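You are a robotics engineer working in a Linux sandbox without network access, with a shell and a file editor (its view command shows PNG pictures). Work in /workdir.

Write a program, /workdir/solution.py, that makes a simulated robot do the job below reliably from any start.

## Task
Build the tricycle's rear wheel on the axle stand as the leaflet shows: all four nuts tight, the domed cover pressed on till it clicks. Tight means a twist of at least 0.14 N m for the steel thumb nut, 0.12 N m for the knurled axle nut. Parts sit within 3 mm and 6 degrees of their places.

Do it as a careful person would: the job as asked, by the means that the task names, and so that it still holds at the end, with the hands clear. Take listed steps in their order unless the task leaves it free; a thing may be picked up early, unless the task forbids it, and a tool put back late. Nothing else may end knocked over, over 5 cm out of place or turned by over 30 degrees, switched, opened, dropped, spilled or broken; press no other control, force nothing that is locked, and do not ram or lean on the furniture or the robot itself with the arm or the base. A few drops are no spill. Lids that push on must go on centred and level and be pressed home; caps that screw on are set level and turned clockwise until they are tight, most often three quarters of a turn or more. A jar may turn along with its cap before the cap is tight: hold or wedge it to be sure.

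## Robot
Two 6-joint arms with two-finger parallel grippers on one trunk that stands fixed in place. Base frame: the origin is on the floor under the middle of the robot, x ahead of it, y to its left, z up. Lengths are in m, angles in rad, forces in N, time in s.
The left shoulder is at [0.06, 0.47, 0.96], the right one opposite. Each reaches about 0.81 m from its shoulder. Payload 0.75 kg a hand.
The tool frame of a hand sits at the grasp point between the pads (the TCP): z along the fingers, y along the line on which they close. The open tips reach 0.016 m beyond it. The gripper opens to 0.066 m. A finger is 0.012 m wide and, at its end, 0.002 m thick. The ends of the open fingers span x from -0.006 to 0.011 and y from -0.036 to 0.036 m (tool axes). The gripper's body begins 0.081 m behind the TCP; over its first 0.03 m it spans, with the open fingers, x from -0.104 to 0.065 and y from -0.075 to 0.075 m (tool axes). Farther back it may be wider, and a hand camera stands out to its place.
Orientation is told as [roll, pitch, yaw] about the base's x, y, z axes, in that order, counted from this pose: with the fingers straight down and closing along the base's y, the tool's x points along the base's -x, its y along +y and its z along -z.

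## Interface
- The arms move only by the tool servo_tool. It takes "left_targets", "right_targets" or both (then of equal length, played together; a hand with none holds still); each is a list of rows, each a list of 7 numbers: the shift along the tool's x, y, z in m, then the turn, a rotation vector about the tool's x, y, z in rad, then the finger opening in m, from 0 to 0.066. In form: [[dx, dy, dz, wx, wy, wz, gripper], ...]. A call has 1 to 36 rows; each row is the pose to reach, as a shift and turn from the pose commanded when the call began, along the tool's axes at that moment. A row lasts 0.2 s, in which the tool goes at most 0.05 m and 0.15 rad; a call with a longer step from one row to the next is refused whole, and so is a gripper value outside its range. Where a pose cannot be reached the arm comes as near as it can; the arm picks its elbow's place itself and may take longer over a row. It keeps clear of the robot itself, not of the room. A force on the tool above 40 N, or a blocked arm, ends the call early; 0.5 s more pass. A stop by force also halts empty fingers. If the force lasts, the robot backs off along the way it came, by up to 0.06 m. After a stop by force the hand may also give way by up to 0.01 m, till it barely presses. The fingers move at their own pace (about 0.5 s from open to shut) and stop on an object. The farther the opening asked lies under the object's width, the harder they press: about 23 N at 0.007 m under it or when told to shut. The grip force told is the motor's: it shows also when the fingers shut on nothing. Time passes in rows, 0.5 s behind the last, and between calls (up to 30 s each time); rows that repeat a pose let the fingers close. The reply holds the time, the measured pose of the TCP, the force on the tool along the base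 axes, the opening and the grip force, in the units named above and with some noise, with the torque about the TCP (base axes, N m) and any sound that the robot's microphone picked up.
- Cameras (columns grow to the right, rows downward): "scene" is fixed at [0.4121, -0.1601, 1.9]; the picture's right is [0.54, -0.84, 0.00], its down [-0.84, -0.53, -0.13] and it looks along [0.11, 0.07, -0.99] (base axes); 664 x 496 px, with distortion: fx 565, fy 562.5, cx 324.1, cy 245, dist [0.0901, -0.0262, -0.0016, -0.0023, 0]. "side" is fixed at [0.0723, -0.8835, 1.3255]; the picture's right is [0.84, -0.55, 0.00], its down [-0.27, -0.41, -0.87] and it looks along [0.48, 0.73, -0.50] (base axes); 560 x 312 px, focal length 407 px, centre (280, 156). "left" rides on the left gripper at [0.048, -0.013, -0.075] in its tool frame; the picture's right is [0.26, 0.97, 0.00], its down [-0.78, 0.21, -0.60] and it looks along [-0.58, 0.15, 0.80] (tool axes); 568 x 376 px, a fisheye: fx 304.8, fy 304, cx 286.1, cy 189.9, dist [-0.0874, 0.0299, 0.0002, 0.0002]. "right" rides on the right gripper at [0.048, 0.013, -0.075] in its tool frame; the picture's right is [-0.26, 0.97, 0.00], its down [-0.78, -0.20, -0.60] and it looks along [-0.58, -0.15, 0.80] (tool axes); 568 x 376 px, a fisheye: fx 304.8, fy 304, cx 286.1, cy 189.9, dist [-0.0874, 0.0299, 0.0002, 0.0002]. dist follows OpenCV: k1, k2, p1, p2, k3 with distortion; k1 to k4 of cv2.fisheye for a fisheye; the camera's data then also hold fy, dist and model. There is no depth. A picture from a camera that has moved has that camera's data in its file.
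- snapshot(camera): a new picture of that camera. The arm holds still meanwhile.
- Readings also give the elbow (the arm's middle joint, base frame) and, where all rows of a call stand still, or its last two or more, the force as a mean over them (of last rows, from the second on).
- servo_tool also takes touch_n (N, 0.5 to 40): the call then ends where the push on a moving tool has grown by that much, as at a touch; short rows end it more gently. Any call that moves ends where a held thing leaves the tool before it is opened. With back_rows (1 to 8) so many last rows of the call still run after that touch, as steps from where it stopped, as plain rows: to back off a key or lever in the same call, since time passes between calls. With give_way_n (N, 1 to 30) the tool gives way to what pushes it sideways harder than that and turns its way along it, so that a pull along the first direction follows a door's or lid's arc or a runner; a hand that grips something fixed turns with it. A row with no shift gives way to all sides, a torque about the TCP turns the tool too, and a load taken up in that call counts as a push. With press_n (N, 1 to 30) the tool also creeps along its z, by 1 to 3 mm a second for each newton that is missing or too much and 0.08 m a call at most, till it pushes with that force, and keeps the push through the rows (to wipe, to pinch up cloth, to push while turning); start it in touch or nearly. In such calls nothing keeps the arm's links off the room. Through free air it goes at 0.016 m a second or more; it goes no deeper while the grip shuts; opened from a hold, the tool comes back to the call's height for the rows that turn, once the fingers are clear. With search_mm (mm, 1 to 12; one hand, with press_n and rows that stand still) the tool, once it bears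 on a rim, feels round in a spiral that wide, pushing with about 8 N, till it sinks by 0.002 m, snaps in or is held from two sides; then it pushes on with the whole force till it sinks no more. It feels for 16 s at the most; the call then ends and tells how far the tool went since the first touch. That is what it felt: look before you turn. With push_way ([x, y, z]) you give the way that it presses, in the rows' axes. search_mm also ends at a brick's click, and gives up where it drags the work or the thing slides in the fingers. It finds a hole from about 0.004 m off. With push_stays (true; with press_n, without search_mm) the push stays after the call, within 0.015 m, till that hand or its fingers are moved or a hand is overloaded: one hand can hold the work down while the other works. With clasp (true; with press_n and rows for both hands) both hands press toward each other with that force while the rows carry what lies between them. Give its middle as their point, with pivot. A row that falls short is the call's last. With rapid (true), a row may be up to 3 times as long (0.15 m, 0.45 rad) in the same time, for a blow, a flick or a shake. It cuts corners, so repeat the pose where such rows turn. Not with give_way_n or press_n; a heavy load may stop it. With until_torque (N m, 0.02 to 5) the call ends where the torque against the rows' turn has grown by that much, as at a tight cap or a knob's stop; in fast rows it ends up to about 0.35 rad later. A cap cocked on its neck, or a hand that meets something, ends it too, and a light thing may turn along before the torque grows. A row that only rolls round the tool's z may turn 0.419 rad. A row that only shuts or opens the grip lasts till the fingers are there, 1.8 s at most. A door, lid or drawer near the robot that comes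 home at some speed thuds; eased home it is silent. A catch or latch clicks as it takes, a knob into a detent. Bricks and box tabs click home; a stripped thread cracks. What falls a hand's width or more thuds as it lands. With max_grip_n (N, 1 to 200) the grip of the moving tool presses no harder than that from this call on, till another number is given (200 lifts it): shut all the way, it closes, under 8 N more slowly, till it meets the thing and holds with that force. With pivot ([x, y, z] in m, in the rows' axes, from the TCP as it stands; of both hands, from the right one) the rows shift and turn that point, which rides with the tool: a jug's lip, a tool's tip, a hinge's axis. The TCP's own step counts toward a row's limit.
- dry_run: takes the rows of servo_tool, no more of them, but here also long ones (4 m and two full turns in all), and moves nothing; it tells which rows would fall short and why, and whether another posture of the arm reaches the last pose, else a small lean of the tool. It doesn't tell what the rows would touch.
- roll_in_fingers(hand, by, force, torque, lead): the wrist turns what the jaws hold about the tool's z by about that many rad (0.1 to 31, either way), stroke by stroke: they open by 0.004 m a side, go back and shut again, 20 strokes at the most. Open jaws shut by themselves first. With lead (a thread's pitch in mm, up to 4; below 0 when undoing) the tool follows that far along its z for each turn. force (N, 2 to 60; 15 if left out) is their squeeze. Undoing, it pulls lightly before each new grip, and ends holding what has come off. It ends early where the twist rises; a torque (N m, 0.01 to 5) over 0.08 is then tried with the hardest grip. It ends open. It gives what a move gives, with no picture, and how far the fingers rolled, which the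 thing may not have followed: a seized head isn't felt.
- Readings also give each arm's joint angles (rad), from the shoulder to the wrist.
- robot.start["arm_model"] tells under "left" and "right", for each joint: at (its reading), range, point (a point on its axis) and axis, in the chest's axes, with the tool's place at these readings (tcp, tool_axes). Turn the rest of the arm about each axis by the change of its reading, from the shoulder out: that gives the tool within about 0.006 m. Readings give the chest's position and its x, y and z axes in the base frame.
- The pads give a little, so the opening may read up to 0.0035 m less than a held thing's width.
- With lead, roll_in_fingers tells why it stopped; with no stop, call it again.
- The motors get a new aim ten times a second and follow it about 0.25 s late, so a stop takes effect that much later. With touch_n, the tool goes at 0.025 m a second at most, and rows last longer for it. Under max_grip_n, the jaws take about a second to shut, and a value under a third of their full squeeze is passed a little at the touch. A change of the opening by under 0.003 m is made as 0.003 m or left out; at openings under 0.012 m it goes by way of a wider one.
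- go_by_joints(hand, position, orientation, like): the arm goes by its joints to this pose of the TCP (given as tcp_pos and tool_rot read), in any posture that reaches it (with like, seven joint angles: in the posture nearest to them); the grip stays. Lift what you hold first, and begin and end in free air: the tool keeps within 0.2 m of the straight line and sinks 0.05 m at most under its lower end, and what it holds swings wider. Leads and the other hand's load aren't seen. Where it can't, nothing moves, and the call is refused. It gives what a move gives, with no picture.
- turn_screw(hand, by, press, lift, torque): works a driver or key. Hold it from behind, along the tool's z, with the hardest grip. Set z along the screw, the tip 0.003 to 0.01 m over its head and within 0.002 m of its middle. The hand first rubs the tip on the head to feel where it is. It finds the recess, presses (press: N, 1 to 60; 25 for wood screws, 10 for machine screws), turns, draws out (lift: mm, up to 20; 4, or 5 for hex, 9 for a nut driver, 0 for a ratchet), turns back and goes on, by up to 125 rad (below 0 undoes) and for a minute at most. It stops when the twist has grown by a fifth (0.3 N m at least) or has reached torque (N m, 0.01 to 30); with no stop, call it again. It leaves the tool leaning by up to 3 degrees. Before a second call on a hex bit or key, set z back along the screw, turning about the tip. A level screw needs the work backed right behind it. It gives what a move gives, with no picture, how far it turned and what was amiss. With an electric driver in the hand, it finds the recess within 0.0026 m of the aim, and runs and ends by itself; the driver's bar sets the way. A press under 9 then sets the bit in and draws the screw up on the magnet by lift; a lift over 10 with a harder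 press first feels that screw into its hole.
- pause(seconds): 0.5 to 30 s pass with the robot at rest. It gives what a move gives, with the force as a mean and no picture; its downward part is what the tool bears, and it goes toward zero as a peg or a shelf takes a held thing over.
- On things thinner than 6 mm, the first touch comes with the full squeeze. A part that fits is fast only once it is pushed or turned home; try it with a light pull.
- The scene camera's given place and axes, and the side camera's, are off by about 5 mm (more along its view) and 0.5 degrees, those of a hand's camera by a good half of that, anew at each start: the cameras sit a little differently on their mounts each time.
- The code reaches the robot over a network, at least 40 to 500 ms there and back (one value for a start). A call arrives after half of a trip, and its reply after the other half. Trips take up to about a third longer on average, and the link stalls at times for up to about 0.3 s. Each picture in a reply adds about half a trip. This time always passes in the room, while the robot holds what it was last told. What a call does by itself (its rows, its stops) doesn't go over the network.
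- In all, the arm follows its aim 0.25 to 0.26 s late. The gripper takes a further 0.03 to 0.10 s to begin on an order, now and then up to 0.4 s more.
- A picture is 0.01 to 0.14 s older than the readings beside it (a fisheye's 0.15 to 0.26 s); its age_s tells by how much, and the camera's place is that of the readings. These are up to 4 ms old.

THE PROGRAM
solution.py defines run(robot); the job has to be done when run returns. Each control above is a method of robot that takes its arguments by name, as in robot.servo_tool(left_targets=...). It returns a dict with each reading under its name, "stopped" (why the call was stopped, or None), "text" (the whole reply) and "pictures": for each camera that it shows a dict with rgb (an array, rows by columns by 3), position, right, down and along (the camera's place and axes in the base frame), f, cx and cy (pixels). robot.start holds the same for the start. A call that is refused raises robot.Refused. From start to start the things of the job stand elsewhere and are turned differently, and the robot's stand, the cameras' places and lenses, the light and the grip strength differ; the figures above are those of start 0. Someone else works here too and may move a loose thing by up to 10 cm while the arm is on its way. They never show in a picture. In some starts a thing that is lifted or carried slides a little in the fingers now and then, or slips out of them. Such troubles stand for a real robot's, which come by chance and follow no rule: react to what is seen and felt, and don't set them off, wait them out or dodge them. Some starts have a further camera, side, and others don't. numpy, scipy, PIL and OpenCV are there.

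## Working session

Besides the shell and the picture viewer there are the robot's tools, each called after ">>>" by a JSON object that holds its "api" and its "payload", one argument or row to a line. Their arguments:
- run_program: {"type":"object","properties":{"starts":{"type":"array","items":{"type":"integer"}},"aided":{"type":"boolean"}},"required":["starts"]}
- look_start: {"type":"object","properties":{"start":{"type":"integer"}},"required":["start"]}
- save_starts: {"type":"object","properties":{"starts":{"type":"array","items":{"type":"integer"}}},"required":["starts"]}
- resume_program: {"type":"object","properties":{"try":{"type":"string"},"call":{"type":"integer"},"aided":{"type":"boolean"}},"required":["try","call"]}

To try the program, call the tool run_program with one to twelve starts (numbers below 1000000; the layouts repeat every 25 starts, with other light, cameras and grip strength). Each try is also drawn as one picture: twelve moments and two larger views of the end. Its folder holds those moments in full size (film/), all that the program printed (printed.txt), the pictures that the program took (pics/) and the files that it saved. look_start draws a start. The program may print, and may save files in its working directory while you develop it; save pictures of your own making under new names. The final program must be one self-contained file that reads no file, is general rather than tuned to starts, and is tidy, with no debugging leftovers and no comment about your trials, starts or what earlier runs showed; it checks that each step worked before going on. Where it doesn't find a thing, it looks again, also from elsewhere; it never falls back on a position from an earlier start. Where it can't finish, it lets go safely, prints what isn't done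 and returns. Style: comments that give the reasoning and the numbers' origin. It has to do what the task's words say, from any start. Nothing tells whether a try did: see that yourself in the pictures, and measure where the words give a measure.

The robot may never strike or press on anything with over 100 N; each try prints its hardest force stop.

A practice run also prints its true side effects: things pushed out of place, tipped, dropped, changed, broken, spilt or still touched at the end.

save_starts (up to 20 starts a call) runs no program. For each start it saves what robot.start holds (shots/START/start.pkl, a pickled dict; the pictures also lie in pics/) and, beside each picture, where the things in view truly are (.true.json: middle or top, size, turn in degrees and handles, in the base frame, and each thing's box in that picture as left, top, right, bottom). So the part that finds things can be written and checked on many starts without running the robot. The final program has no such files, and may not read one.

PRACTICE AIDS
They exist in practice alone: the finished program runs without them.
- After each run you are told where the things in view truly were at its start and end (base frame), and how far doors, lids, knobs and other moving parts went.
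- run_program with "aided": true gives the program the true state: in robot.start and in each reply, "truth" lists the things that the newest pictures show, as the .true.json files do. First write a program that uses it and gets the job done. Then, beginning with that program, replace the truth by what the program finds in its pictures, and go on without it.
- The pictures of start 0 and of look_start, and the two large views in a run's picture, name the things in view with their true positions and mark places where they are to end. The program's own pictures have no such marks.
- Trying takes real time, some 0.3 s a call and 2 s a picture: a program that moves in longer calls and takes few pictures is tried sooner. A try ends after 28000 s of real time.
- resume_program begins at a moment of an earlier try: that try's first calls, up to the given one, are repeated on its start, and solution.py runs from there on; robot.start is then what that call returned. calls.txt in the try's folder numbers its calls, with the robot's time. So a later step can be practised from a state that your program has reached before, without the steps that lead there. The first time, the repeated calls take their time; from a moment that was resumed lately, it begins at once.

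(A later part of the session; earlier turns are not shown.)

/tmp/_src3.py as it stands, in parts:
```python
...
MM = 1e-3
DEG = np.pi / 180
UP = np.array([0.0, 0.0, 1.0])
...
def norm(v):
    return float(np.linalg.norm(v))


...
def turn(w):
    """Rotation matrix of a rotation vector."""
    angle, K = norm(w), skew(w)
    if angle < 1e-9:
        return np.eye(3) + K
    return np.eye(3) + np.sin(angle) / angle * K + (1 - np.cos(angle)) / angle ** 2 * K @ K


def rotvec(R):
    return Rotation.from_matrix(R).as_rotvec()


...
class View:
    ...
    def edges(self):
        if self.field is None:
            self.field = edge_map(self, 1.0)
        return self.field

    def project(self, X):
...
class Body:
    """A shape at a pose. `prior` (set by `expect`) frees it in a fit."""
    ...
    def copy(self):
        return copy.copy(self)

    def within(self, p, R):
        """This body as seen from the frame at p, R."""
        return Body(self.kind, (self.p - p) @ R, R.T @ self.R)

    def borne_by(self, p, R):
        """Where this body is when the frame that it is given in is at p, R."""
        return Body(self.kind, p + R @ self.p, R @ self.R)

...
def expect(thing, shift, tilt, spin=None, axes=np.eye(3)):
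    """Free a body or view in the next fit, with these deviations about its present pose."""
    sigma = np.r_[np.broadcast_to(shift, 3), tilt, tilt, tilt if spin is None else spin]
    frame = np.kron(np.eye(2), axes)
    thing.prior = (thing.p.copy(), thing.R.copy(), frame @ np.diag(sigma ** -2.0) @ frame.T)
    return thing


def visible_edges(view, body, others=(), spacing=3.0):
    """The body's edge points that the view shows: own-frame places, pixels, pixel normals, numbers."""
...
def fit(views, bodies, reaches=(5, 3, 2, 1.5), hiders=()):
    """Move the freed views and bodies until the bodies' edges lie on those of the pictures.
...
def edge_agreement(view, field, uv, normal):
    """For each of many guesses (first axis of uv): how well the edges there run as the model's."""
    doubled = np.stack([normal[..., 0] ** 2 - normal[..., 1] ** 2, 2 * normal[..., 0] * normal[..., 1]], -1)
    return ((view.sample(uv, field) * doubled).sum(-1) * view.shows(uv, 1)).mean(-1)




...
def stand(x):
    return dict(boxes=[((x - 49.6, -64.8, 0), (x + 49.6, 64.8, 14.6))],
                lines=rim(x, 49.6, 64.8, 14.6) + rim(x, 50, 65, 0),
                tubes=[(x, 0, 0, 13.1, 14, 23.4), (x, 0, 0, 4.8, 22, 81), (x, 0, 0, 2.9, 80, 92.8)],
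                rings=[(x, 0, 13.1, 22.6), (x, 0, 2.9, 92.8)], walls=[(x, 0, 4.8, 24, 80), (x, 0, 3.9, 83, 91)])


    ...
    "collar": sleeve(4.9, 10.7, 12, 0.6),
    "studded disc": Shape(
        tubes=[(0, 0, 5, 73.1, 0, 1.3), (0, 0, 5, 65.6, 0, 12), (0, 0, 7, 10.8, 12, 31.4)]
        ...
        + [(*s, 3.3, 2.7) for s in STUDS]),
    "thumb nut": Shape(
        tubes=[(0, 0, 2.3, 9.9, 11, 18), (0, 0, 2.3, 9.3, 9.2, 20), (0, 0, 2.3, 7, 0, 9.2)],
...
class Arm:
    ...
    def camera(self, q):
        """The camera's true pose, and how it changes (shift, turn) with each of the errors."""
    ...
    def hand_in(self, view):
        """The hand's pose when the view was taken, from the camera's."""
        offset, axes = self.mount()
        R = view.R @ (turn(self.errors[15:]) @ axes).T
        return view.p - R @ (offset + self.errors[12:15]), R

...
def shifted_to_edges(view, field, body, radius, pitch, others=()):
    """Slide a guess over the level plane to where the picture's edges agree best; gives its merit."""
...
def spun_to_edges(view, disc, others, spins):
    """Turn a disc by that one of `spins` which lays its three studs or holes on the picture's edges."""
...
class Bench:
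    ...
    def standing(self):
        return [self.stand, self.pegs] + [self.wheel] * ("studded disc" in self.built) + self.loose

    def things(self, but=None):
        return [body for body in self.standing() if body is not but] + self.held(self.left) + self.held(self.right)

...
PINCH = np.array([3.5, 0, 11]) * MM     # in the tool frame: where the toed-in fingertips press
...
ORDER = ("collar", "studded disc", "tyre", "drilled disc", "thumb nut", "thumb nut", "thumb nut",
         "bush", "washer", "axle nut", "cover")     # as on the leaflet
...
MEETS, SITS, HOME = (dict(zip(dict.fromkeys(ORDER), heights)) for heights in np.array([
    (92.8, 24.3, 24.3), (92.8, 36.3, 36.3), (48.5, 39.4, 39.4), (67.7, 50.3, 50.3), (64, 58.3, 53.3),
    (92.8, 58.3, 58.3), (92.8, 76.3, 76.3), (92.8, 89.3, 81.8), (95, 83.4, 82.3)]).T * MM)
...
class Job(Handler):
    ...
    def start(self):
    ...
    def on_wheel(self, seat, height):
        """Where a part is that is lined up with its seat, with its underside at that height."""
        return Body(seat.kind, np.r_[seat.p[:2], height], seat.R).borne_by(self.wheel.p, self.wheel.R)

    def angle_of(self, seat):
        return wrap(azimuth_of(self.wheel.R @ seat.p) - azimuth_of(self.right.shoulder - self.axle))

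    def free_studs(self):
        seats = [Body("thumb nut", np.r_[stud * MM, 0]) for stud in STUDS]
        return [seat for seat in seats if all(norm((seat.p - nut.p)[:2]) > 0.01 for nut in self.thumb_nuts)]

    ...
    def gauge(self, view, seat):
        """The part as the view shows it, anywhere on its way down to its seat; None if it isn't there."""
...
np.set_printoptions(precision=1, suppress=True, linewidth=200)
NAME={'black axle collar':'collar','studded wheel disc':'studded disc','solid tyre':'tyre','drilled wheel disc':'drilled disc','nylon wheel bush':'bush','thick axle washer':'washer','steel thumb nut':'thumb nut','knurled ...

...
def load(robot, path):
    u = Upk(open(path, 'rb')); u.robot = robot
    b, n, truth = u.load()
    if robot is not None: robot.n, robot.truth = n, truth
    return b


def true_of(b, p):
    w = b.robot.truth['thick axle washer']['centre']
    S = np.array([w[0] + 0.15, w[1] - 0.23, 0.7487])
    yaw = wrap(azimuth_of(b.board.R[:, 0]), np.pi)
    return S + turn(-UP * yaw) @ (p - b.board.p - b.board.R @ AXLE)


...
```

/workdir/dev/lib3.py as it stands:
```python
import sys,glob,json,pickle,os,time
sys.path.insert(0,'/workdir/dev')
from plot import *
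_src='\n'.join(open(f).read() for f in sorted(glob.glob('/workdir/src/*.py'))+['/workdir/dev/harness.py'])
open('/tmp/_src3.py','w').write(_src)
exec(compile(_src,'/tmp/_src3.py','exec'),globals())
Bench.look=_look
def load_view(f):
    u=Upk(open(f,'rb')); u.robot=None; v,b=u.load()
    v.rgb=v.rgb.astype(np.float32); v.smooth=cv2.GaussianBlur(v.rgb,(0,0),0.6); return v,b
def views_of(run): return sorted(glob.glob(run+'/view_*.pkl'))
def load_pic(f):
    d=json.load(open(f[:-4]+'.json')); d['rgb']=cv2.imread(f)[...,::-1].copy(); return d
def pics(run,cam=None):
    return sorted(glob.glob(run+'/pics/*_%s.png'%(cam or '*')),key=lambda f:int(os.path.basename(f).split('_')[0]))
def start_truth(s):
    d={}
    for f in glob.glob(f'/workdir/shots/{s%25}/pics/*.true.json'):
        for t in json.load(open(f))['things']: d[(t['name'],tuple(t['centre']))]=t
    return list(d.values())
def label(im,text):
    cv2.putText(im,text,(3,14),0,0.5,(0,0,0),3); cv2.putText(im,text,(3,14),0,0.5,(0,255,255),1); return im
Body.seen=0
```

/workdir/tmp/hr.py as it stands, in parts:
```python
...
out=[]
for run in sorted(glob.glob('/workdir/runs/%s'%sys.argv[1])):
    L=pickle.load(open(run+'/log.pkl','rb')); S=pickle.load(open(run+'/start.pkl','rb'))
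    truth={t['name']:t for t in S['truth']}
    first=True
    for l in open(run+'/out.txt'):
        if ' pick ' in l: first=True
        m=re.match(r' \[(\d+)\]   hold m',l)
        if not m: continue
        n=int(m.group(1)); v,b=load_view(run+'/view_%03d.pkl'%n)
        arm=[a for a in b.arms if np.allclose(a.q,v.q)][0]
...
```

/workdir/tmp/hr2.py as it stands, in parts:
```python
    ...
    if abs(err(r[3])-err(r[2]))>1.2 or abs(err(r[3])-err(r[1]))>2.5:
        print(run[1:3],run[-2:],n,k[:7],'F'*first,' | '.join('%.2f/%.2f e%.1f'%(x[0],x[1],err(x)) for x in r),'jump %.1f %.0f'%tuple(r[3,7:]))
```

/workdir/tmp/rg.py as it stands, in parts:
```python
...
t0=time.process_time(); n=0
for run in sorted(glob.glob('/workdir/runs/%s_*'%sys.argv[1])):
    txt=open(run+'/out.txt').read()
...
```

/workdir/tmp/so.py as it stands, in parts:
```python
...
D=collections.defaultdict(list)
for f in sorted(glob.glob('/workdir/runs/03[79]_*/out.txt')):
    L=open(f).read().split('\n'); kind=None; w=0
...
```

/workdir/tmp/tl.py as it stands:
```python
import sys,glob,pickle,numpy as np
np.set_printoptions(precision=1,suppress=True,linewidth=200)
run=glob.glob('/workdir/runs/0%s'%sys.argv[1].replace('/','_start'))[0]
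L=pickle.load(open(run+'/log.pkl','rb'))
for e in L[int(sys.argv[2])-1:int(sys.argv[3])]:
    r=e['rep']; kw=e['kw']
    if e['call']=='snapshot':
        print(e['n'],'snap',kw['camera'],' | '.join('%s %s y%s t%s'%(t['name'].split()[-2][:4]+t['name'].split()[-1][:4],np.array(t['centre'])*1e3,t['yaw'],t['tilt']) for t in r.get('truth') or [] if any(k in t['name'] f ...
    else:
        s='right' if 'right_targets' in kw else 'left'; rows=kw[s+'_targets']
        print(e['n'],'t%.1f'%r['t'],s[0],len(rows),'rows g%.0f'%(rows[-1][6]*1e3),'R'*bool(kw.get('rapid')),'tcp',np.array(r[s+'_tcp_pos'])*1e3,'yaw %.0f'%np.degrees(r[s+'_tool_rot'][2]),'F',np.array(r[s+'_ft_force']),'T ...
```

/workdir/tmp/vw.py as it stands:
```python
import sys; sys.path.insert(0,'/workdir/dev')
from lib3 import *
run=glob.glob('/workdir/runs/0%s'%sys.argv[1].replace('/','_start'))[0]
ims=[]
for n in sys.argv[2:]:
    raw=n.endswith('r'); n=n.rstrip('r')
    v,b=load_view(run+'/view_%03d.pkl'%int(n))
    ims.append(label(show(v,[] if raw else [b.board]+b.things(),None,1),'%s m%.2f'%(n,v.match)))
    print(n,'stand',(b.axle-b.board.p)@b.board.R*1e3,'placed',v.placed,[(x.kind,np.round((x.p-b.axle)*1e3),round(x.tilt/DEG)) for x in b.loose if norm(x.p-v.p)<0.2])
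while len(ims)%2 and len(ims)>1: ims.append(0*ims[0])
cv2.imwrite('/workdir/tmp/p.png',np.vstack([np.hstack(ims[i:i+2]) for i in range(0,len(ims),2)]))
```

```bash
cd /workdir; cat > tmp/hr3.py <<'E'
import sys; sys.path.insert(0,'/workdir/dev')
from lib3 import *
import re
class Rb: pass
def measure(self, arm, view, rolls, top, ys=(0,)):
    held=arm.held
    p, R = arm.hand_in(view)
    x, y, z = np.array(np.meshgrid(np.arange(-7,7.1,0.7),ys,np.arange(-7,7.1,1.0))).reshape(3, -1) * MM
    shifts = np.c_[x, y, z] @ R.T; G=[]
    for pivot,roll in itertools.product((0, -0.1, 0.1, -0.2, 0.2),rolls):
        trial = held.within(PINCH, np.eye(3)).borne_by(p + R @ PINCH, R @ turn(np.array([roll,pivot,0.])))
        local, _, normal, _ = visible_edges(view, trial, self.standing(), 5)
        if len(local):
            uv = view.project(trial.p + local @ trial.R.T + shifts[:, None])
            score = edge_agreement(view, view.edges(), uv, normal) - 5 * np.hypot(x, z) - 0.2 * abs(pivot)
            G.append((score.max(), trial.p + shifts[score.argmax()], trial.R))
    G.sort(key=lambda g:-g[0])
    kept=expect(held.borne_by(p, R), 1.5 * MM, 0.1, 0.03); fit([view],[kept],(3,2,1.5),self.standing()); best=(kept.match+0.03,kept)
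    for g in G[:top]:
        body=expect(held.borne_by(p, R), 1.5 * MM, 0.1, 0.03); body.p,body.R=g[1:]
        fit([view], [body], (3, 2, 1.5), self.standing())
        best=max(best,(body.match,body),key=lambda t:t[0])
    return best[1]
E=[]
for run in sorted(glob.glob('/workdir/runs/03[79]_*')):
    L=pickle.load(open(run+'/log.pkl','rb')); S=pickle.load(open(run+'/start.pkl','rb'))
    truth={t['name']:t for t in S['truth']}
    kind=None
    for l in open(run+'/out.txt'):
        m=re.search(r' pick ([a-z ]+?) (left|right)',l)
        if m: kind=m.group(1)
        m=re.match(r' \[(\d+)\]   hold m',l)
        if not m or kind!=sys.argv[1]: continue
        n=int(m.group(1)); v,b=load_view(run+'/view_%03d.pkl'%n)
        arm=[a for a in b.arms if np.allclose(a.q,v.q)][0]
        b.robot=Rb(); b.robot.truth=truth
        T=[t for t in L[n-1]['rep'].get('truth') or [] if NAME.get(t['name'])==arm.held.kind]
        if not T or 'thick axle washer' not in truth: continue
        row=[]
        for body in (measure(b,arm,v,(0,),1),measure(b,arm,v,(0,),3),measure(b,arm,v,(0,-0.05,0.05),3),measure(b,arm,v,(0,-0.04,0.04,-0.08,0.08),5)):
            e=true_of(b,body.middle); t=min(T,key=lambda t:norm(e-t['centre']))
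            row.append((body.match,body.all_round,norm(e-t['centre'])*1e3))
        E.append(row); row=np.array(row)
        if np.ptp(row[:,1])>0.1 or row[0,1]<0.45: print(run[-11:],n,' | '.join('%.2f/%.2f e%.1f'%tuple(x) for x in row))
np.set_printoptions(precision=3)
print(len(E),np.minimum(np.array(E),6).mean(0))
E
python3 tmp/hr3.py tyre
```

```text
037_start51 133 0.55/0.11 e1.9 | 0.56/0.18 e1.5 | 0.90/0.86 e0.7 | 0.90/0.86 e0.7
037_start52 135 0.71/0.28 e1.6 | 0.71/0.28 e1.6 | 0.80/0.74 e1.3 | 0.80/0.74 e1.3
037_start57 111 0.70/0.61 e1.4 | 0.70/0.61 e1.4 | 0.70/0.61 e1.4 | 0.81/0.76 e0.7
037_start57 167 0.39/0.17 e29.0 | 0.39/0.17 e29.0 | 0.39/0.17 e29.0 | 0.39/0.17 e29.0
037_start57 173 0.49/0.40 e6.2 | 0.49/0.40 e6.2 | 0.59/0.44 e5.6 | 0.68/0.43 e11.5
037_start57 179 0.70/0.60 e2.7 | 0.70/0.60 e2.7 | 0.83/0.73 e1.1 | 0.70/0.60 e2.7
037_start63 136 0.54/0.16 e3.5 | 0.54/0.16 e3.5 | 0.54/0.16 e3.5 | 0.93/0.90 e0.8
037_start63 138 0.66/0.16 e2.5 | 0.94/0.89 e1.0 | 0.94/0.89 e1.0 | 0.94/0.89 e1.0
037_start63 143 0.82/0.64 e1.0 | 0.82/0.64 e1.0 | 0.82/0.64 e1.0 | 0.90/0.85 e0.6
039_start53 151 0.61/0.22 e2.2 | 0.61/0.22 e2.2 | 0.70/0.64 e1.6 | 0.85/0.81 e1.9
039_start57 104 0.49/0.13 e1.8 | 0.66/0.56 e2.2 | 0.49/0.13 e1.8 | 0.49/0.13 e1.8
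039_start57 106 0.64/0.54 e3.3 | 0.64/0.54 e3.3 | 0.64/0.54 e3.3 | 0.68/0.34 e1.8
039_start63 142 0.52/0.14 e5.2 | 0.92/0.88 e1.4 | 0.80/0.73 e2.4 | 0.92/0.88 e1.4
039_start63 144 0.60/0.12 e3.7 | 0.68/0.46 e3.3 | 0.94/0.91 e1.1 | 0.94/0.91 e1.1
039_start63 148 0.65/0.12 e2.6 | 0.65/0.12 e2.6 | 0.92/0.86 e0.2 | 0.92/0.87 e0.1
039_start63 152 0.67/0.25 e2.8 | 0.67/0.25 e2.8 | 0.67/0.25 e2.8 | 0.90/0.81 e1.0
039_start64 173 0.32/0.16 e16.3 | 0.32/0.16 e16.3 | 0.32/0.16 e16.3 | 0.43/0.29 e13.0
039_start65 131 0.52/0.33 e2.6 | 0.52/0.33 e2.6 | 0.90/0.87 e1.8 | 0.90/0.87 e1.8
039_start65 133 0.72/0.57 e0.4 | 0.72/0.57 e0.4 | 0.72/0.57 e0.4 | 0.85/0.76 e0.9
039_start69 122 0.65/0.33 e2.4 | 0.65/0.33 e2.4 | 0.86/0.85 e0.8 | 0.87/0.85 e0.8
039_start69 124 0.65/0.40 e2.6 | 0.65/0.40 e2.6 | 0.71/0.30 e0.8 | 0.86/0.83 e0.6
039_start69 129 0.61/0.36 e3.6 | 0.61/0.36 e3.6 | 0.66/0.27 e1.0 | 0.83/0.77 e1.2
039_start69 131 0.67/0.41 e4.3 | 0.67/0.41 e4.3 | 0.67/0.41 e4.3 | 0.67/0.41 e4.3
039_start71 124 0.70/0.43 e1.1 | 0.70/0.43 e1.1 | 0.70/0.43 e1.1 | 0.70/0.43 e1.1
039_start71 126 0.70/0.36 e1.5 | 0.70/0.36 e1.5 | 0.70/0.36 e1.5 | 0.70/0.36 e1.5
039_start71 132 0.68/0.30 e1.9 | 0.68/0.30 e1.9 | 0.68/0.30 e1.9 | 0.68/0.30 e1.9
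039_start71 135 0.67/0.26 e1.9 | 0.67/0.26 e1.9 | 0.67/0.26 e1.9 | 0.67/0.26 e1.9
039_start71 148 0.65/0.39 e2.9 | 0.65/0.39 e2.9 | 0.65/0.39 e2.9 | 0.65/0.39 e2.9
212 [[0.827 0.738 1.619]
 [0.832 0.749 1.592]
 [0.84  0.764 1.525]
 [0.848 0.779 1.493]]
```

```bash
cd /workdir; sed -i 's/for body in (measure(b,arm,v,(0,),1).*/for body in (measure(b,arm,v,(0,-0.04,0.04,-0.08,0.08),5),measure(b,arm,v,(0,-0.04,0.04,-0.08,0.08),5,(0,-1.2,1.2)),measure(b,arm,v,(0,-0.04,0.04,-0.08,0.08),10),measure(b,arm,v,(0,-0.025,0.025,-0.05,0.05,-0.08,0.08),8)):/' tmp/hr3.py; time python3 tmp/hr3.py tyre
```

```text
037_start52 135 0.80/0.74 e1.3 | 0.90/0.86 e0.9 | 0.80/0.74 e1.3 | 0.80/0.74 e1.3
037_start57 165 0.66/0.52 e15.8 | 0.66/0.33 e14.4 | 0.66/0.52 e15.8 | 0.66/0.52 e15.8
037_start57 167 0.39/0.17 e29.0 | 0.39/0.17 e29.0 | 0.39/0.17 e29.0 | 0.39/0.17 e29.0
037_start57 173 0.68/0.43 e11.5 | 0.68/0.43 e11.5 | 0.68/0.43 e11.5 | 0.68/0.43 e11.5
037_start57 179 0.70/0.60 e2.7 | 0.70/0.60 e2.7 | 0.70/0.60 e2.7 | 0.83/0.73 e1.1
037_start57 185 0.70/0.65 e3.1 | 0.61/0.53 e2.9 | 0.76/0.58 e1.8 | 0.70/0.65 e3.1
037_start72 121 0.78/0.47 e0.7 | 0.80/0.73 e0.6 | 0.78/0.47 e0.7 | 0.82/0.79 e0.9
039_start57 104 0.49/0.13 e1.8 | 0.87/0.84 e1.3 | 0.81/0.76 e1.3 | 0.81/0.76 e1.3
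039_start57 106 0.68/0.34 e1.8 | 0.82/0.75 e1.4 | 0.68/0.34 e1.8 | 0.81/0.74 e1.4
039_start57 108 0.69/0.63 e1.1 | 0.65/0.55 e2.5 | 0.69/0.63 e1.1 | 0.69/0.45 e1.8
039_start64 134 0.73/0.63 e1.7 | 0.69/0.28 e1.8 | 0.73/0.63 e1.7 | 0.84/0.80 e0.5
039_start64 173 0.43/0.29 e13.0 | 0.43/0.29 e13.0 | 0.43/0.29 e13.0 | 0.42/0.25 e13.0
039_start69 131 0.67/0.41 e4.3 | 0.84/0.81 e1.9 | 0.67/0.41 e4.3 | 0.84/0.81 e1.9
039_start69 135 0.75/0.66 e3.1 | 0.75/0.66 e3.1 | 0.75/0.66 e3.1 | 0.87/0.82 e1.4
039_start71 124 0.70/0.43 e1.1 | 0.70/0.43 e1.1 | 0.70/0.43 e1.1 | 0.70/0.43 e1.1
039_start71 126 0.70/0.36 e1.5 | 0.70/0.36 e1.5 | 0.70/0.36 e1.5 | 0.70/0.36 e1.5
039_start71 132 0.68/0.30 e1.9 | 0.68/0.30 e1.9 | 0.68/0.30 e1.9 | 0.68/0.30 e1.9
039_start71 135 0.67/0.26 e1.9 | 0.67/0.26 e1.9 | 0.67/0.26 e1.9 | 0.71/0.63 e1.7
039_start71 148 0.65/0.39 e2.9 | 0.65/0.39 e2.9 | 0.65/0.39 e2.9 | 0.65/0.39 e2.9
039_start73 127 0.70/0.52 e2.8 | 0.74/0.71 e2.6 | 0.70/0.52 e2.8 | 0.73/0.71 e2.6
039_start73 129 0.77/0.49 e2.9 | 0.80/0.71 e3.5 | 0.77/0.49 e2.9 | 0.81/0.72 e3.4
212 [[0.848 0.779 1.493]
 [0.851 0.786 1.486]
 [0.85  0.782 1.484]
 [0.854 0.793 1.463]]
real	2m40.525s
user	2m39.673s
sys	0m2.457s
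```

```bash
cd /workdir; cat > tmp/gr.py <<'E'
import sys; sys.path.insert(0,'/workdir/dev')
from lib3 import *
import re
class Rb: pass
def gauge2(self, view, seat, top=4, play=1.4):
    others = self.things()
    parts = [self.on_wheel(seat, height) for height in np.arange(HOME[seat.kind], MEETS[seat.kind] + 2 * MM, 0.7 * MM)]
    parts.sort(key=lambda part: -shifted_to_edges(view, view.edges(), part, play * MM, 0.7 * MM, others))
    for part in parts[:top]:
        if part.kind == "studded disc":     # it may have spun on its way down
            spun_to_edges(view, part, others, np.arange(-60, 60, 1.5) * DEG)
        fit([view], [expect(part, (0.7 * MM, 0.7 * MM, 1.5 * MM), 0.03)], (3, 2, 1.5), others)
    part=max(parts[:top],key=evidence)
    return part if part.match > 0.4 and part.seen>15 else None
E=[]
for run in sorted(glob.glob('/workdir/runs/%s_*'%sys.argv[1])):
    L=pickle.load(open(run+'/log.pkl','rb')); S=pickle.load(open(run+'/start.pkl','rb'))
    truth={t['name']:t for t in S['truth']}
    for l in open(run+'/out.txt'):
        m=re.match(r' \[(\d+)\]   gauge',l)
        if not m or 'thick axle washer' not in truth: continue
        n=int(m.group(1))
        if not os.path.exists(run+'/view_%03d.pkl'%n): continue
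        v,b=load_view(run+'/view_%03d.pkl'%n)
        kind=ORDER[len(b.built)]
        b.robot=Rb(); b.robot.truth=truth
        T=[t for t in L[n-1]['rep'].get('truth') or [] if NAME.get(t['name'])==kind]
        seats=b.free_studs() if kind=='thumb nut' else [Body(kind,np.zeros(3))]
        d,t,seat=min(((norm((true_of(b,b.on_wheel(s,0).p)-t['centre'])[:2]),t,s) for s in seats for t in T),key=lambda x:x[0],default=(1,None,seats[0]))
        if d>0.02 and kind=='thumb nut': seat=min(seats,key=lambda s:abs(b.angle_of(s)))
        row=[]
        for body in (b.gauge(v,seat),gauge2(b,v,seat),gauge2(b,v,seat,6,0.7)):
            row.append((body.match,body.all_round,(true_of(b,body.middle)-t['centre'])[2]*1e3 if d<0.02 else 99,body.tilt/DEG) if body else (0,0,np.nan,0))
        E.append(row); row=np.array(row)
        if np.isnan(row[:,2]).any() or np.abs(row[:,2]).max()>1.6 or row[:,3].max()>3: print(run[-11:],n,kind[:8],'P' if v.placed else '-','there' if d<0.02 else 'ABSENT',' | '.join('%.2f/%.2f e%.1f t%.0f'%tuple(x) for x in row))
np.set_printoptions(precision=3)
E=np.array(E); print(len(E),np.nanmean(np.minimum(np.abs(E),4),0))
E
python3 tmp/gr.py 037 > tmp/o1.txt & python3 tmp/gr.py 039 > tmp/o2.txt; wait; cat tmp/o1.txt tmp/o2.txt | cut -c1-150
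```

```text
Traceback (most recent call last):
  File "/workdir/tmp/gr.py", line 32, in <module>
    for body in (b.gauge(v,seat),gauge2(b,v,seat),gauge2(b,v,seat,6,0.7)):
                 ~~~~~~~^^^^^^^^
  File "/tmp/_src3.py", line 2179, in g
    if after: after(self, x, r, *a, **k)
              ~~~~~^^^^^^^^^^^^^^^^^^^^^
  File "/tmp/_src3.py", line 2221, in t_gauge
    say(b, '  gauge', part and 'm %.2f/%.2f n %d %s tilt %.1f %s' % (part.match, part.all_round, part.seen, (part.p - b.on_wheel(seat, 0).p) / MM, part.tilt / DEG, truth_of(b, part)))
                                                                                                                                                                    ~~~~~~~~^^^^^^^^^
  File "/tmp/_src3.py", line 2168, in truth_of
    c = [t for t in b.robot.last_truth if NAME.get(t['name']) == body.kind]
                    ^^^^^^^^^^^^^^^^^^
AttributeError: 'Rb' object has no attribute 'last_truth'
Traceback (most recent call last):
  File "/workdir/tmp/gr.py", line 32, in <module>
    for body in (b.gauge(v,seat),gauge2(b,v,seat),gauge2(b,v,seat,6,0.7)):
                 ~~~~~~~^^^^^^^^
  File "/tmp/_src3.py", line 2179, in g
    if after: after(self, x, r, *a, **k)
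              ~~~~~^^^^^^^^^^^^^^^^^^^^^
  File "/tmp/_src3.py", line 2221, in t_gauge
    say(b, '  gauge', part and 'm %.2f/%.2f n %d %s tilt %.1f %s' % (part.match, part.all_round, part.seen, (part.p - b.on_wheel(seat, 0).p) / MM, part.tilt / DEG, truth_of(b, part)))
                                                                                                                                                                    ~~~~~~~~^^^^^^^^^
  File "/tmp/_src3.py", line 2168, in truth_of
    c = [t for t in b.robot.last_truth if NAME.get(t['name']) == body.kind]
                    ^^^^^^^^^^^^^^^^^^
AttributeError: 'Rb' object has no attribute 'last_truth'
```

```bash
cd /workdir; sed -i 's/^class Rb: pass/class Rb: n=0; last_truth=[]\nsay=lambda *a:0/' tmp/gr.py; sed -i 's/^E=\[\]/import lib3; lib3.say=say\nE=[]/' tmp/gr.py; python3 tmp/gr.py 037 > tmp/o1.txt & python3 tmp/gr.py 039 > tmp/o2.txt; wait; cat tmp/o1.txt tmp/o2.txt | cut -c1-150
```

```text
037_start52 168 drilled  P there 0.42/0.25 e0.7 t0 | 0.55/0.43 e1.8 t0 | 0.55/0.43 e1.8 t0
037_start54 390 thumb nu P there 0.73/0.69 e1.0 t1 | 0.73/0.70 e2.1 t1 | 0.73/0.69 e1.8 t1
037_start57 155 tyre P there 0.50/0.29 e7.0 t0 | 0.86/0.77 e0.2 t0 | 0.73/0.61 e0.0 t1
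037_start60 233 thumb nu P there 0.00/0.00 enan t0 | 0.68/0.65 e-0.4 t0 | 0.67/0.64 e-0.6 t0
037_start60 374 thumb nu P there 0.00/0.00 enan t0 | 0.66/0.62 e-0.2 t0 | 0.66/0.61 e-0.3 t0
037_start60 462 thumb nu P there 0.00/0.00 enan t0 | 0.71/0.67 e-0.3 t0 | 0.70/0.66 e-0.5 t0
037_start60 484 thumb nu P there 0.00/0.00 enan t0 | 0.66/0.61 e-0.3 t0 | 0.67/0.61 e-0.5 t0
037_start60 495 thumb nu P there 0.00/0.00 enan t0 | 0.70/0.65 e-0.3 t0 | 0.68/0.63 e-0.5 t0
037_start62 221 thumb nu P there 0.00/0.00 enan t0 | 0.64/0.60 e-0.2 t0 | 0.65/0.61 e-0.1 t1
037_start63 156 tyre P there 0.00/0.00 enan t0 | 0.84/0.73 e1.8 t2 | 0.00/0.00 enan t0
037_start65 158 tyre P there 0.00/0.00 enan t0 | 0.88/0.82 e-0.1 t0 | 0.86/0.77 e-0.5 t0
037_start65 247 thumb nu - there 0.00/0.00 enan t0 | 0.78/0.74 e-0.9 t1 | 0.77/0.72 e-0.8 t1
037_start65 258 thumb nu - there 0.00/0.00 enan t0 | 0.78/0.74 e-0.9 t1 | 0.75/0.69 e-0.8 t1
037_start65 269 thumb nu - there 0.00/0.00 enan t0 | 0.70/0.64 e-0.9 t1 | 0.69/0.62 e-0.7 t1
037_start65 280 thumb nu - there 0.00/0.00 enan t0 | 0.66/0.62 e-0.8 t1 | 0.00/0.00 enan t0
037_start65 371 thumb nu - there 0.00/0.00 enan t0 | 0.73/0.66 e-1.2 t1 | 0.73/0.66 e-1.2 t1
037_start65 382 thumb nu - there 0.00/0.00 enan t0 | 0.74/0.68 e-1.2 t1 | 0.73/0.67 e-1.1 t1
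037_start65 393 thumb nu - there 0.00/0.00 enan t0 | 0.73/0.67 e-1.3 t1 | 0.72/0.65 e-1.1 t1
037_start65 501 thumb nu - there 0.00/0.00 enan t0 | 0.73/0.67 e-0.3 t1 | 0.00/0.00 enan t0
037_start65 512 thumb nu - there 0.00/0.00 enan t0 | 0.72/0.65 e-0.6 t1 | 0.43/0.28 e-0.1 t2
037_start65 523 thumb nu - there 0.00/0.00 enan t0 | 0.66/0.59 e-0.3 t1 | 0.00/0.00 enan t0
037_start66 143 tyre P there 0.00/0.00 enan t0 | 0.41/0.09 e-1.5 t0 | 0.41/0.09 e-1.5 t0
037_start68 239 thumb nu P there 0.58/0.48 e-1.7 t1 | 0.73/0.65 e1.5 t0 | 0.69/0.61 e-0.0 t1
037_start68 485 thumb nu P there 0.55/0.47 e-3.4 t1 | 0.70/0.60 e-0.5 t0 | 0.68/0.58 e-1.1 t0
321 [[0.674 0.61  0.437 0.56 ]
 [0.728 0.666 0.425 0.553]
 [0.717 0.655 0.385 0.538]]
039_start57 145 tyre - there 0.00/0.00 enan t0 | 0.00/0.00 enan t0 | 0.00/0.00 enan t0
039_start57 288 thumb nu P there 0.00/0.00 enan t0 | 0.77/0.70 e0.8 t0 | 0.77/0.71 e0.8 t1
039_start57 493 thumb nu P there 0.00/0.00 enan t0 | 0.73/0.69 e-0.5 t0 | 0.73/0.69 e-0.5 t1
039_start57 515 thumb nu P there 0.00/0.00 enan t0 | 0.71/0.70 e-0.2 t0 | 0.71/0.70 e-0.5 t0
039_start57 744 axle nut P there 0.58/0.48 e-0.3 t1 | 0.66/0.61 e1.9 t1 | 0.66/0.61 e1.6 t1
039_start58 312 thumb nu P there 0.00/0.00 enan t0 | 0.77/0.71 e0.5 t1 | 0.77/0.71 e0.7 t1
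039_start58 535 thumb nu - ABSENT 0.00/0.00 enan t0 | 0.00/0.00 enan t0 | 0.00/0.00 enan t0
039_start58 544 thumb nu - ABSENT 0.00/0.00 enan t0 | 0.00/0.00 enan t0 | 0.00/0.00 enan t0
039_start58 546 thumb nu - ABSENT 0.00/0.00 enan t0 | 0.00/0.00 enan t0 | 0.00/0.00 enan t0
039_start58 559 thumb nu - ABSENT 0.00/0.00 enan t0 | 0.00/0.00 enan t0 | 0.00/0.00 enan t0
039_start58 561 thumb nu - ABSENT 0.00/0.00 enan t0 | 0.00/0.00 enan t0 | 0.00/0.00 enan t0
039_start58 575 thumb nu - there 0.00/0.00 enan t0 | 0.00/0.00 enan t0 | 0.00/0.00 enan t0
039_start58 577 thumb nu P ABSENT 0.00/0.00 enan t0 | 0.00/0.00 enan t0 | 0.00/0.00 enan t0
039_start58 606 thumb nu P ABSENT 0.73/0.70 e99.0 t1 | 0.73/0.71 e99.0 t1 | 0.73/0.71 e99.0 t0
039_start58 617 thumb nu P ABSENT 0.72/0.70 e99.0 t1 | 0.72/0.71 e99.0 t1 | 0.72/0.71 e99.0 t1
039_start58 644 thumb nu P ABSENT 0.78/0.70 e99.0 t1 | 0.75/0.65 e99.0 t1 | 0.75/0.65 e99.0 t1
039_start58 784 axle nut P there 0.74/0.68 e0.8 t0 | 0.76/0.71 e1.7 t1 | 0.75/0.72 e1.6 t0
039_start63 209 tyre P ABSENT 0.00/0.00 enan t0 | 0.00/0.00 enan t0 | 0.00/0.00 enan t0
039_start63 211 tyre P ABSENT 0.00/0.00 enan t0 | 0.00/0.00 enan t0 | 0.00/0.00 enan t0
039_start63 240 tyre P there 0.60/0.57 e-2.0 t1 | 0.85/0.81 e-0.4 t0 | 0.70/0.61 e-0.3 t0
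039_start63 385 thumb nu P there 0.72/0.65 e1.4 t1 | 0.73/0.66 e2.2 t1 | 0.73/0.66 e2.0 t1
039_start63 488 thumb nu P there 0.00/0.00 enan t0 | 0.65/0.61 e-0.2 t1 | 0.65/0.60 e-0.4 t1
039_start63 588 thumb nu P there 0.00/0.00 enan t0 | 0.00/0.00 enan t0 | 0.00/0.00 enan t0
039_start63 590 thumb nu P ABSENT 0.00/0.00 enan t0 | 0.00/0.00 enan t0 | 0.00/0.00 enan t0
039_start64 179 tyre P there 0.00/0.00 enan t0 | 0.00/0.00 enan t0 | 0.00/0.00 enan t0
039_start64 181 tyre P there 0.00/0.00 enan t0 | 0.00/0.00 enan t0 | 0.00/0.00 enan t0
039_start65 425 thumb nu P there 0.00/0.00 enan t0 | 0.69/0.63 e0.1 t1 | 0.69/0.65 e-0.2 t1
039_start69 365 thumb nu P there 0.00/0.00 enan t0 | 0.69/0.68 e-0.5 t1 | 0.68/0.67 e-0.8 t1
039_start73 66 collar P there 0.00/0.00 enan t0 | 0.00/0.00 enan t0 | 0.00/0.00 enan t0
039_start73 722 axle nut - there 0.46/0.24 e5.2 t1 | 0.67/0.50 e4.9 t1 | 0.61/0.41 e5.0 t1
039_start73 733 axle nut - there 0.40/0.16 e6.0 t1 | 0.69/0.61 e5.6 t0 | 0.62/0.46 e5.7 t1
039_start73 744 axle nut - there 0.40/0.14 e5.6 t0 | 0.70/0.63 e5.4 t0 | 0.54/0.22 e5.5 t1
039_start73 755 axle nut - there 0.43/0.17 e5.7 t1 | 0.68/0.65 e5.5 t1 | 0.67/0.63 e5.6 t1
039_start79 222 thumb nu P there 0.00/0.00 enan t0 | 0.71/0.66 e-0.3 t0 | 0.71/0.66 e-0.4 t0
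039_start79 360 thumb nu P there 0.73/0.70 e0.9 t1 | 0.72/0.70 e2.0 t0 | 0.73/0.71 e1.7 t0
039_start79 474 thumb nu P there 0.73/0.69 e0.7 t1 | 0.76/0.73 e1.6 t0 | 0.75/0.73 e1.5 t0
039_start79 501 bush - there 0.00/0.00 enan t0 | 0.00/0.00 enan t0 | 0.00/0.00 enan t0
039_start79 503 bush P there 0.00/0.00 enan t0 | 0.00/0.00 enan t0 | 0.00/0.00 enan t0
039_start86 300 thumb nu P there 0.00/0.00 enan t0 | 0.00/0.00 enan t0 | 0.00/0.00 enan t0
039_start93 532 thumb nu P there 0.00/0.00 enan t0 | 0.68/0.64 e-0.4 t0 | 0.68/0.63 e-0.4 t0
039_start93 543 thumb nu P there 0.00/0.00 enan t0 | 0.68/0.63 e-0.4 t0 | 0.68/0.63 e-0.6 t0
039_start93 554 thumb nu P there 0.00/0.00 enan t0 | 0.68/0.63 e-0.5 t0 | 0.68/0.62 e-0.7 t0
039_start93 565 thumb nu P there 0.00/0.00 enan t0 | 0.67/0.62 e-0.8 t0 | 0.67/0.62 e-0.9 t0
341 [[0.654 0.592 0.515 0.57 ]
 [0.695 0.641 0.487 0.537]
 [0.694 0.638 0.485 0.534]]
```

```bash
cd /workdir; python3 tmp/vw.py 39/73 711 722 >/dev/null; cp tmp/p.png tmp/p1.png; python3 tmp/vw.py 39/57 145 145r > /dev/null; python3 -c "
import cv2,numpy as np
cv2.imwrite('tmp/p.png',np.vstack([cv2.imread('tmp/p1.png'),cv2.imread('tmp/p.png')]))"; awk -F'[][]' '$2>=700 && $2<=785' runs/039_start73/out.txt | cut -c1-150
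```

```text
 [700]   hold m 0.84/0.71 n 92 shift [-0.6  0.2  0.5] turn [-0.4  0.4  0. ] w 20.5 est-true [-1.2 -1.8 -0.2] z 89.3 tilt 0 yaw -3.0
 [701]   glide   az 38 -> 24 (23) [0.5 0.3 0.9] Tz 0.05 w 20.5 t 1290.2
 [705]   gauge m 0.71/0.68 n 128 [-0.2 -0.1 90.2] tilt 0.3 est-true [-2.1 -2.   0.9] z 89.3 tilt 0 yaw -18.0
 [705] screw
 [714]   glide 0.07  az 77 -> -12 (-13) [-0.2 10.   2.4] Tz 0.09 w 20.5 t 1314.6
 [716]   glide 0.07  az 77 -> -12 (-13) [-0.7 10.6  2.1] Tz 0.06 w 20.5 t 1320.3
 [718]   glide 0.07  az 77 -> -12 (-13) [-2.1 11.6  2.1] Tz 0.05 w 20.5 t 1326.0
 [720]   glide 0.07  az 77 -> -12 (-13) [-2.1 12.9  1.4] Tz 0.09 w 20.5 t 1332.4
 [722] view not placed
 [722]   gauge m 0.45/0.22 n 148 [-0.7  0.3 93.5] tilt 1.5 est-true [ 0.3 -3.   5.2] z 88.3 tilt 0 yaw -115.0
 [723]   glide 0.07  az 77 -> -12 (-13) [-1.7 12.1  0. ] Tz 0.07 w 20.5 t 1339.8
 [725]   glide 0.07  az 78 -> -12 (-13) [-1.6 12.1  1.8] Tz 0.08 w 20.5 t 1345.4
 [727]   glide 0.07  az 77 -> -12 (-13) [-2.2 13.1  0.3] Tz 0.07 w 20.5 t 1351.5
 [729]   glide 0.07  az 77 -> -12 (-13) [-1.8 13.2  0.9] Tz 0.11 w 20.5 t 1357.5
 [731]   glide 0.07  az 77 -> -12 (-13) [-1.4 12.8  0.6] Tz 0.10 w 20.5 t 1363.6
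 [733] view not placed
 [733]   gauge m 0.40/0.16 n 144 [-0.6  0.5 92.3] tilt 1.4 est-true [ 0.4 -3.8  6. ] z 86.3 tilt 0 yaw 153.0
 [734]   glide 0.07  az 77 -> -12 (-13) [-2.  13.2  0. ] Tz 0.10 w 20.5 t 1371.2
 [736]   glide 0.07  az 77 -> -12 (-13) [-1.8 13.5  0.7] Tz 0.09 w 20.5 t 1377.3
 [738]   glide 0.07  az 77 -> -12 (-13) [-2.  14.   0.7] Tz 0.10 w 20.5 t 1383.5
 [740]   glide 0.07  az 77 -> -12 (-13) [-2.  13.5 -0.6] Tz 0.12 w 20.5 t 1389.8
 [742]   glide 0.07  az 77 -> -12 (-13) [-1.7 14.2 -0.1] Tz 0.06 w 20.5 t 1395.9
 [744] view not placed
 [744]   gauge m 0.42/0.16 n 144 [-0.9  0.4 90.9] tilt 0.4 est-true [-0.7 -3.9  5.6] z 85.3 tilt 0 yaw 65.0
 [745]   glide 0.07  az 77 -> -12 (-13) [-1.  13.2 -0.4] Tz 0.10 w 20.5 t 1403.7
 [747]   glide 0.07  az 77 -> -12 (-13) [-1.6 13.5 -0.3] Tz 0.07 w 20.5 t 1410.0
 [749]   glide 0.07  az 78 -> -12 (-13) [-0.7 12.9  0.8] Tz 0.08 w 20.5 t 1415.7
 [751]   glide 0.07  az 77 -> -12 (-13) [-1.4 14.5  0.7] Tz 0.09 w 20.5 t 1421.8
 [753]   glide 0.07  az 77 -> -12 (-13) [-1.2 14.4  0.6] Tz 0.06 w 20.5 t 1428.0
 [755] view not placed
 [755]   gauge m 0.42/0.19 n 144 [-0.7  0.3 89.1] tilt 0.8 est-true [-0.4 -5.   5.8] z 83.3 tilt 0 yaw -25.0
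 [756]   glide 0.07  az 77 -> -12 (-13) [-1.6 14.8 -0.1] Tz 0.08 w 20.1 t 1435.9
 [758]   glide 0.07  az 77 -> -12 (-13) [-0.8 13.8  0. ] Tz 0.08 w 20.5 t 1442.3
 [760]   glide 0.07  az 78 -> -12 (-13) [-1.2 14.4 -0.1] Tz 0.08 w 20.5 t 1448.3
 [762]   glide 0.07 STOP az 77 -> 20 (-13) [-3.3 11.9  1.8] Tz -0.24 w 20.1 t 1453.5
 [766]   glide 0.2 STOP az 78 -> 69 (-13) [-3.1 -0.1  0. ] Tz -0.15 w 20.1 t 1460.9
 [770]   glide 0.2 STOP az 78 -> 67 (-13) [-3.2  0.2 -0.8] Tz -0.15 w 20.1 t 1466.5
 [774]   glide 0.12 STOP az 78 -> 70 (-13) [-2.3  0.4 -0.9] Tz -0.17 w 20.5 t 1472.0
 [777] tight after 5.9 turns
 [778] stand shifted [-1.  -0.7  0. ] match 0.61/0.57
 [778]   gauge m 0.67/0.62 n 125 [-0.1  0.1 81.9] tilt 0.7 est-true [-1.9 -5.8 -0.4] z 82.3 tilt 0 yaw -1.0
 [780] pick cover right at [-133.8   91.4   -0.1] tilt 0 slant 35 az 70 seat ease 0.69Traceback (most recent call last):
  File "/workdir/tmp/vw.py", line 7, in <module>
    v,b=load_view(run+'/view_%03d.pkl'%int(n))
        ~~~~~~~~~^^^^^^^^^^^^^^^^^^^^^^^^^^^^^
  File "/workdir/dev/lib3.py", line 9, in load_view
    u=Upk(open(f,'rb')); u.robot=None; v,b=u.load()
          ~~~~^^^^^^^^
FileNotFoundError: [Errno 2] No such file or directory: '/workdir/runs/039_start73/view_711.pkl'
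Traceback (most recent call last):
  File "<string>", line 3, in <module>
    cv2.imwrite('tmp/p.png',np.vstack([cv2.imread('tmp/p1.png'),cv2.imread('tmp/p.png')]))
                            ~~~~~~~~~^^^^^^^^^^^^^^^^^^^^^^^^^^^^^^^^^^^^^^^^^^^^^^^^^^^^
ValueError: all the input array dimensions except for the concatenation axis must match exactly, but along dimension 1, the array at index 0 has size 1200 and the array at index 1 has size 1136
```

View /workdir/tmp/p.png

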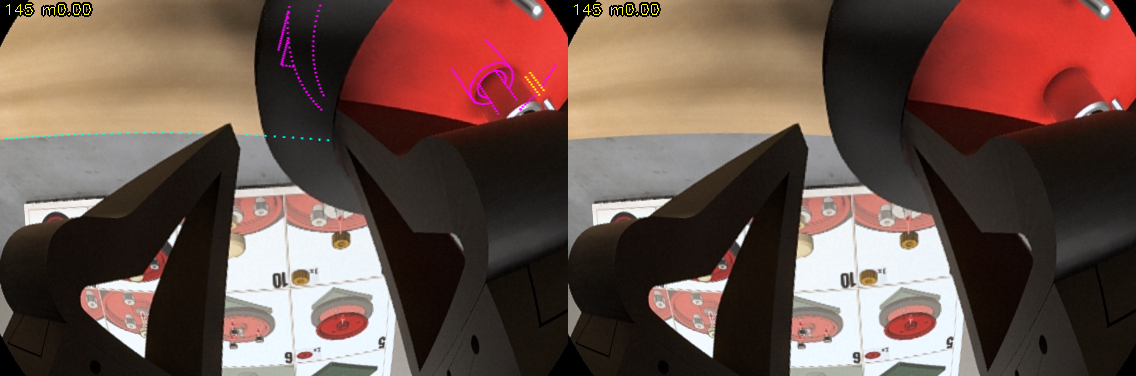

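```bash
cd /workdir; ls runs/039_start73/view_7* | cut -c22-; python3 tmp/vw.py 39/73 707 722 755 778 >/dev/null; python3 tmp/tl.py 39/73 706 724 stand studded | cut -c1-170
```

```text
_700.pkl
_705.pkl
_707.pkl
_722.pkl
_733.pkl
_744.pkl
_755.pkl
_778.pkl
_780.pkl
_782.pkl
_788.pkl
_790.pkl
_794.pkl
_796.pkl
_799.pkl
706 t1298.8 r 15 rows g31  tcp [ 641.4 -112.7  888.3] yaw 66 F [-8.9 -3.5  0.8] Tz 0.02 w 31.5  
707 snap right wheedisc [ 639. -103.  801.] y106.0 t0 | axlestan [ 639. -103.  795.] y-90.0 t0
708 t1301.4 r 3 rows g31  tcp [ 641.1 -114.   878.7] yaw 65 F [ 9.1  3.6 -0.4] Tz 0.01 w 31.5  
709 t1302.6 r 3 rows g31  tcp [ 640.2 -114.4  875.8] yaw 65 F [11.7  5.  -1.4] Tz -0.01 w 31.5  
710 t1304.6 r 7 rows g31  tcp [ 639.9 -114.4  862. ] yaw 65 F [1.9 0.7 2.4] Tz 0.03 w 31.5  
711 t1305.8 r 3 rows g31  tcp [ 640.7 -114.7  859.8] yaw 65 F [-5.6 -1.5  1.6] Tz -0.01 w 31.5  
712 t1308.9 r 9 rows g0 R tcp [ 633.3 -110.6  848.4] yaw -25 F [-7.  -6.2  0.1] Tz 0.11 w 20.5  
713 t1311.5 r 8 rows g31 R tcp [ 640.8 -116.1  860.7] yaw 65 F [-9.9 -3.3  0.5] Tz -0.08 w 31.5  
714 t1314.6 r 9 rows g0 R tcp [ 632.3 -110.5  849.5] yaw -24 F [-9.1 -6.6  0.2] Tz 0.09 w 20.5  
715 t1317.2 r 8 rows g31 R tcp [ 639.9 -115.2  860.5] yaw 65 F [-9.4 -3.4  0.8] Tz -0.05 w 31.5  
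716 t1320.3 r 9 rows g0 R tcp [ 633.  -110.4  848.9] yaw -24 F [-11.9  -7.6   3.4] Tz 0.06 w 20.5  
717 t1322.9 r 8 rows g31 R tcp [ 640.1 -114.6  859.6] yaw 65 F [-10.2  -3.5   1.5] Tz -0.06 w 31.5  
718 t1326.0 r 9 rows g0 R tcp [ 631.4 -110.4  848.6] yaw -24 F [-10.9  -6.6   1.5] Tz 0.05 w 20.5  
719 t1328.7 r 8 rows g31 R tcp [ 640.5 -117.1  859.9] yaw 65 F [-10.1  -4.    1.1] Tz -0.07 w 31.5  
720 t1332.4 r 9 rows g0 R tcp [ 630.6 -109.1  847.6] yaw -24 F [-17.3 -11.    2.8] Tz 0.09 w 20.5  
721 t1334.8 r 8 rows g31 R tcp [ 640.4 -114.7  859. ] yaw 65 F [-10.5  -4.    0.8] Tz -0.09 w 31.5  
722 snap right wheedisc [ 636. -102.  801.] y109.0 t0 | axlestan [ 636. -102.  795.] y-87.0 t0
723 t1339.8 r 9 rows g0 R tcp [ 631.4 -109.6  847.5] yaw -24 F [-13.3  -7.1   1.3] Tz 0.07 w 20.5  
724 t1342.3 r 8 rows g31 R tcp [ 640.1 -114.6  861.1] yaw 65 F [-7.4 -2.3  1.5] Tz -0.04 w 31.5  
```

View /workdir/tmp/p.png

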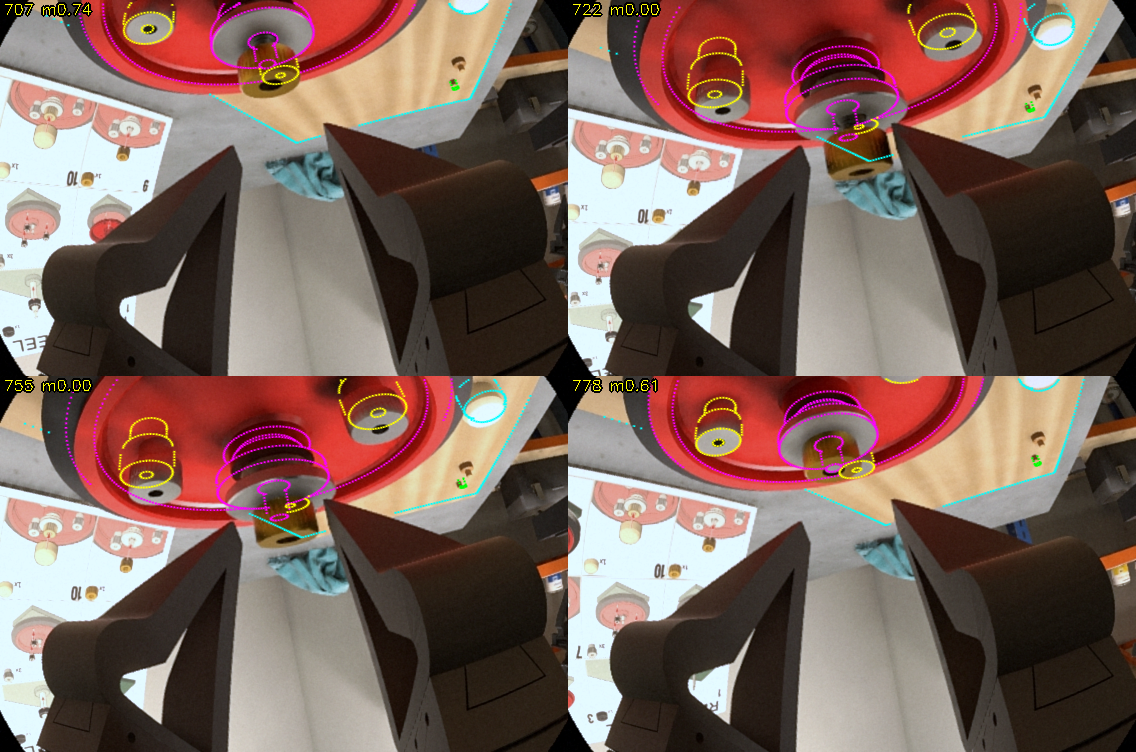

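```bash
cd /workdir; cat > tmp/zs.py <<'E'
import sys; sys.path.insert(0,'/workdir/dev')
from lib3 import *
np.set_printoptions(precision=1)
run='/workdir/runs/039_start73'
for n in (707,722,733,755,778):
    v,b=load_view(run+'/view_%03d.pkl'%n); arm=b.right
    p0,R0=arm.camera(v.q)[:2]; best=[]
    for dz in np.arange(-8,8.1,1)*MM:
        w=copy.copy(v); w.p=p0+UP*dz; w.R=R0; s=b.stand.copy()
        best.append((shifted_to_edges(w,v.edges(),s,10*MM,1*MM,[]),dz,s))
    m,dz,s=max(best,key=lambda t:t[0])
    w=copy.copy(v); w.p=p0+UP*dz; w.R=R0; expect(w,5*MM,0.02)
    wh=b.wheel.copy(); wh.p=s.p; spun_to_edges(w,wh,[s],np.arange(-60,60,1.5)*DEG)
    fit([w],[b.board,b.pegs,expect(s,(3*MM,3*MM,1e-5),1e-4,0.02),expect(wh,(3*MM,3*MM,1e-5),1e-4,0.02)]+b.loose,(4,3,2,1.5))
    print(n,'dz %.0f'%(dz/MM),'match %.2f stand %.2f board %.2f'%(w.match,s.match,b.board.match),'cam shift',(w.p-p0)/MM,'turn',rotvec(w.R@R0.T)/DEG,'stand',(s.p-b.axle)/MM,'q',v.q/DEG)
print(arm.errors[:6]/DEG,arm.errors[6:9]/MM,arm.errors[9:12]/DEG)
E
python3 tmp/zs.py
```

```text
707 dz -1 match 0.65 stand 0.62 board 0.76 cam shift [-0.3  0.4  0. ] turn [-0. -0. -0.] stand [-0.2  0.4  0. ] q [ 20.8  74.9  18.4  44.2  65.4 -60.7]
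722 dz -5 match 0.57 stand 0.48 board 0.59 cam shift [-1.6  0.3 -4.3] turn [-0.2  0.4  0.2] stand [-3.2  3.2  0. ] q [ 20.8  75.3  22.9  45.   61.9 -63.8]
733 dz -5 match 0.57 stand 0.47 board 0.59 cam shift [-1.8  0.4 -4.3] turn [-0.2  0.4  0.2] stand [-2.8  4.1  0. ] q [ 20.8  74.9  23.6  45.7  61.7 -63.9]
755 dz -5 match 0.57 stand 0.43 board 0.65 cam shift [-2.  -0.2 -3.9] turn [-0.2  0.5  0.2] stand [-2.4  4.7  0. ] q [ 20.8  74.6  24.3  45.4  61.1 -64.3]
778 dz 0 match 0.58 stand 0.49 board 0.76 cam shift [-0.5  4.3  0.2] turn [-0.1 -0.1  0.1] stand [-0.4  4.2  0. ] q [ 21.8  68.7  30.6  43.5  57.4 -58.4]
[ 0.8  0.6  0.5 -2.5 -1.4 -6.7] [-12.9  -7.5  14.4] [-0.  -0.3 -0. ]
```

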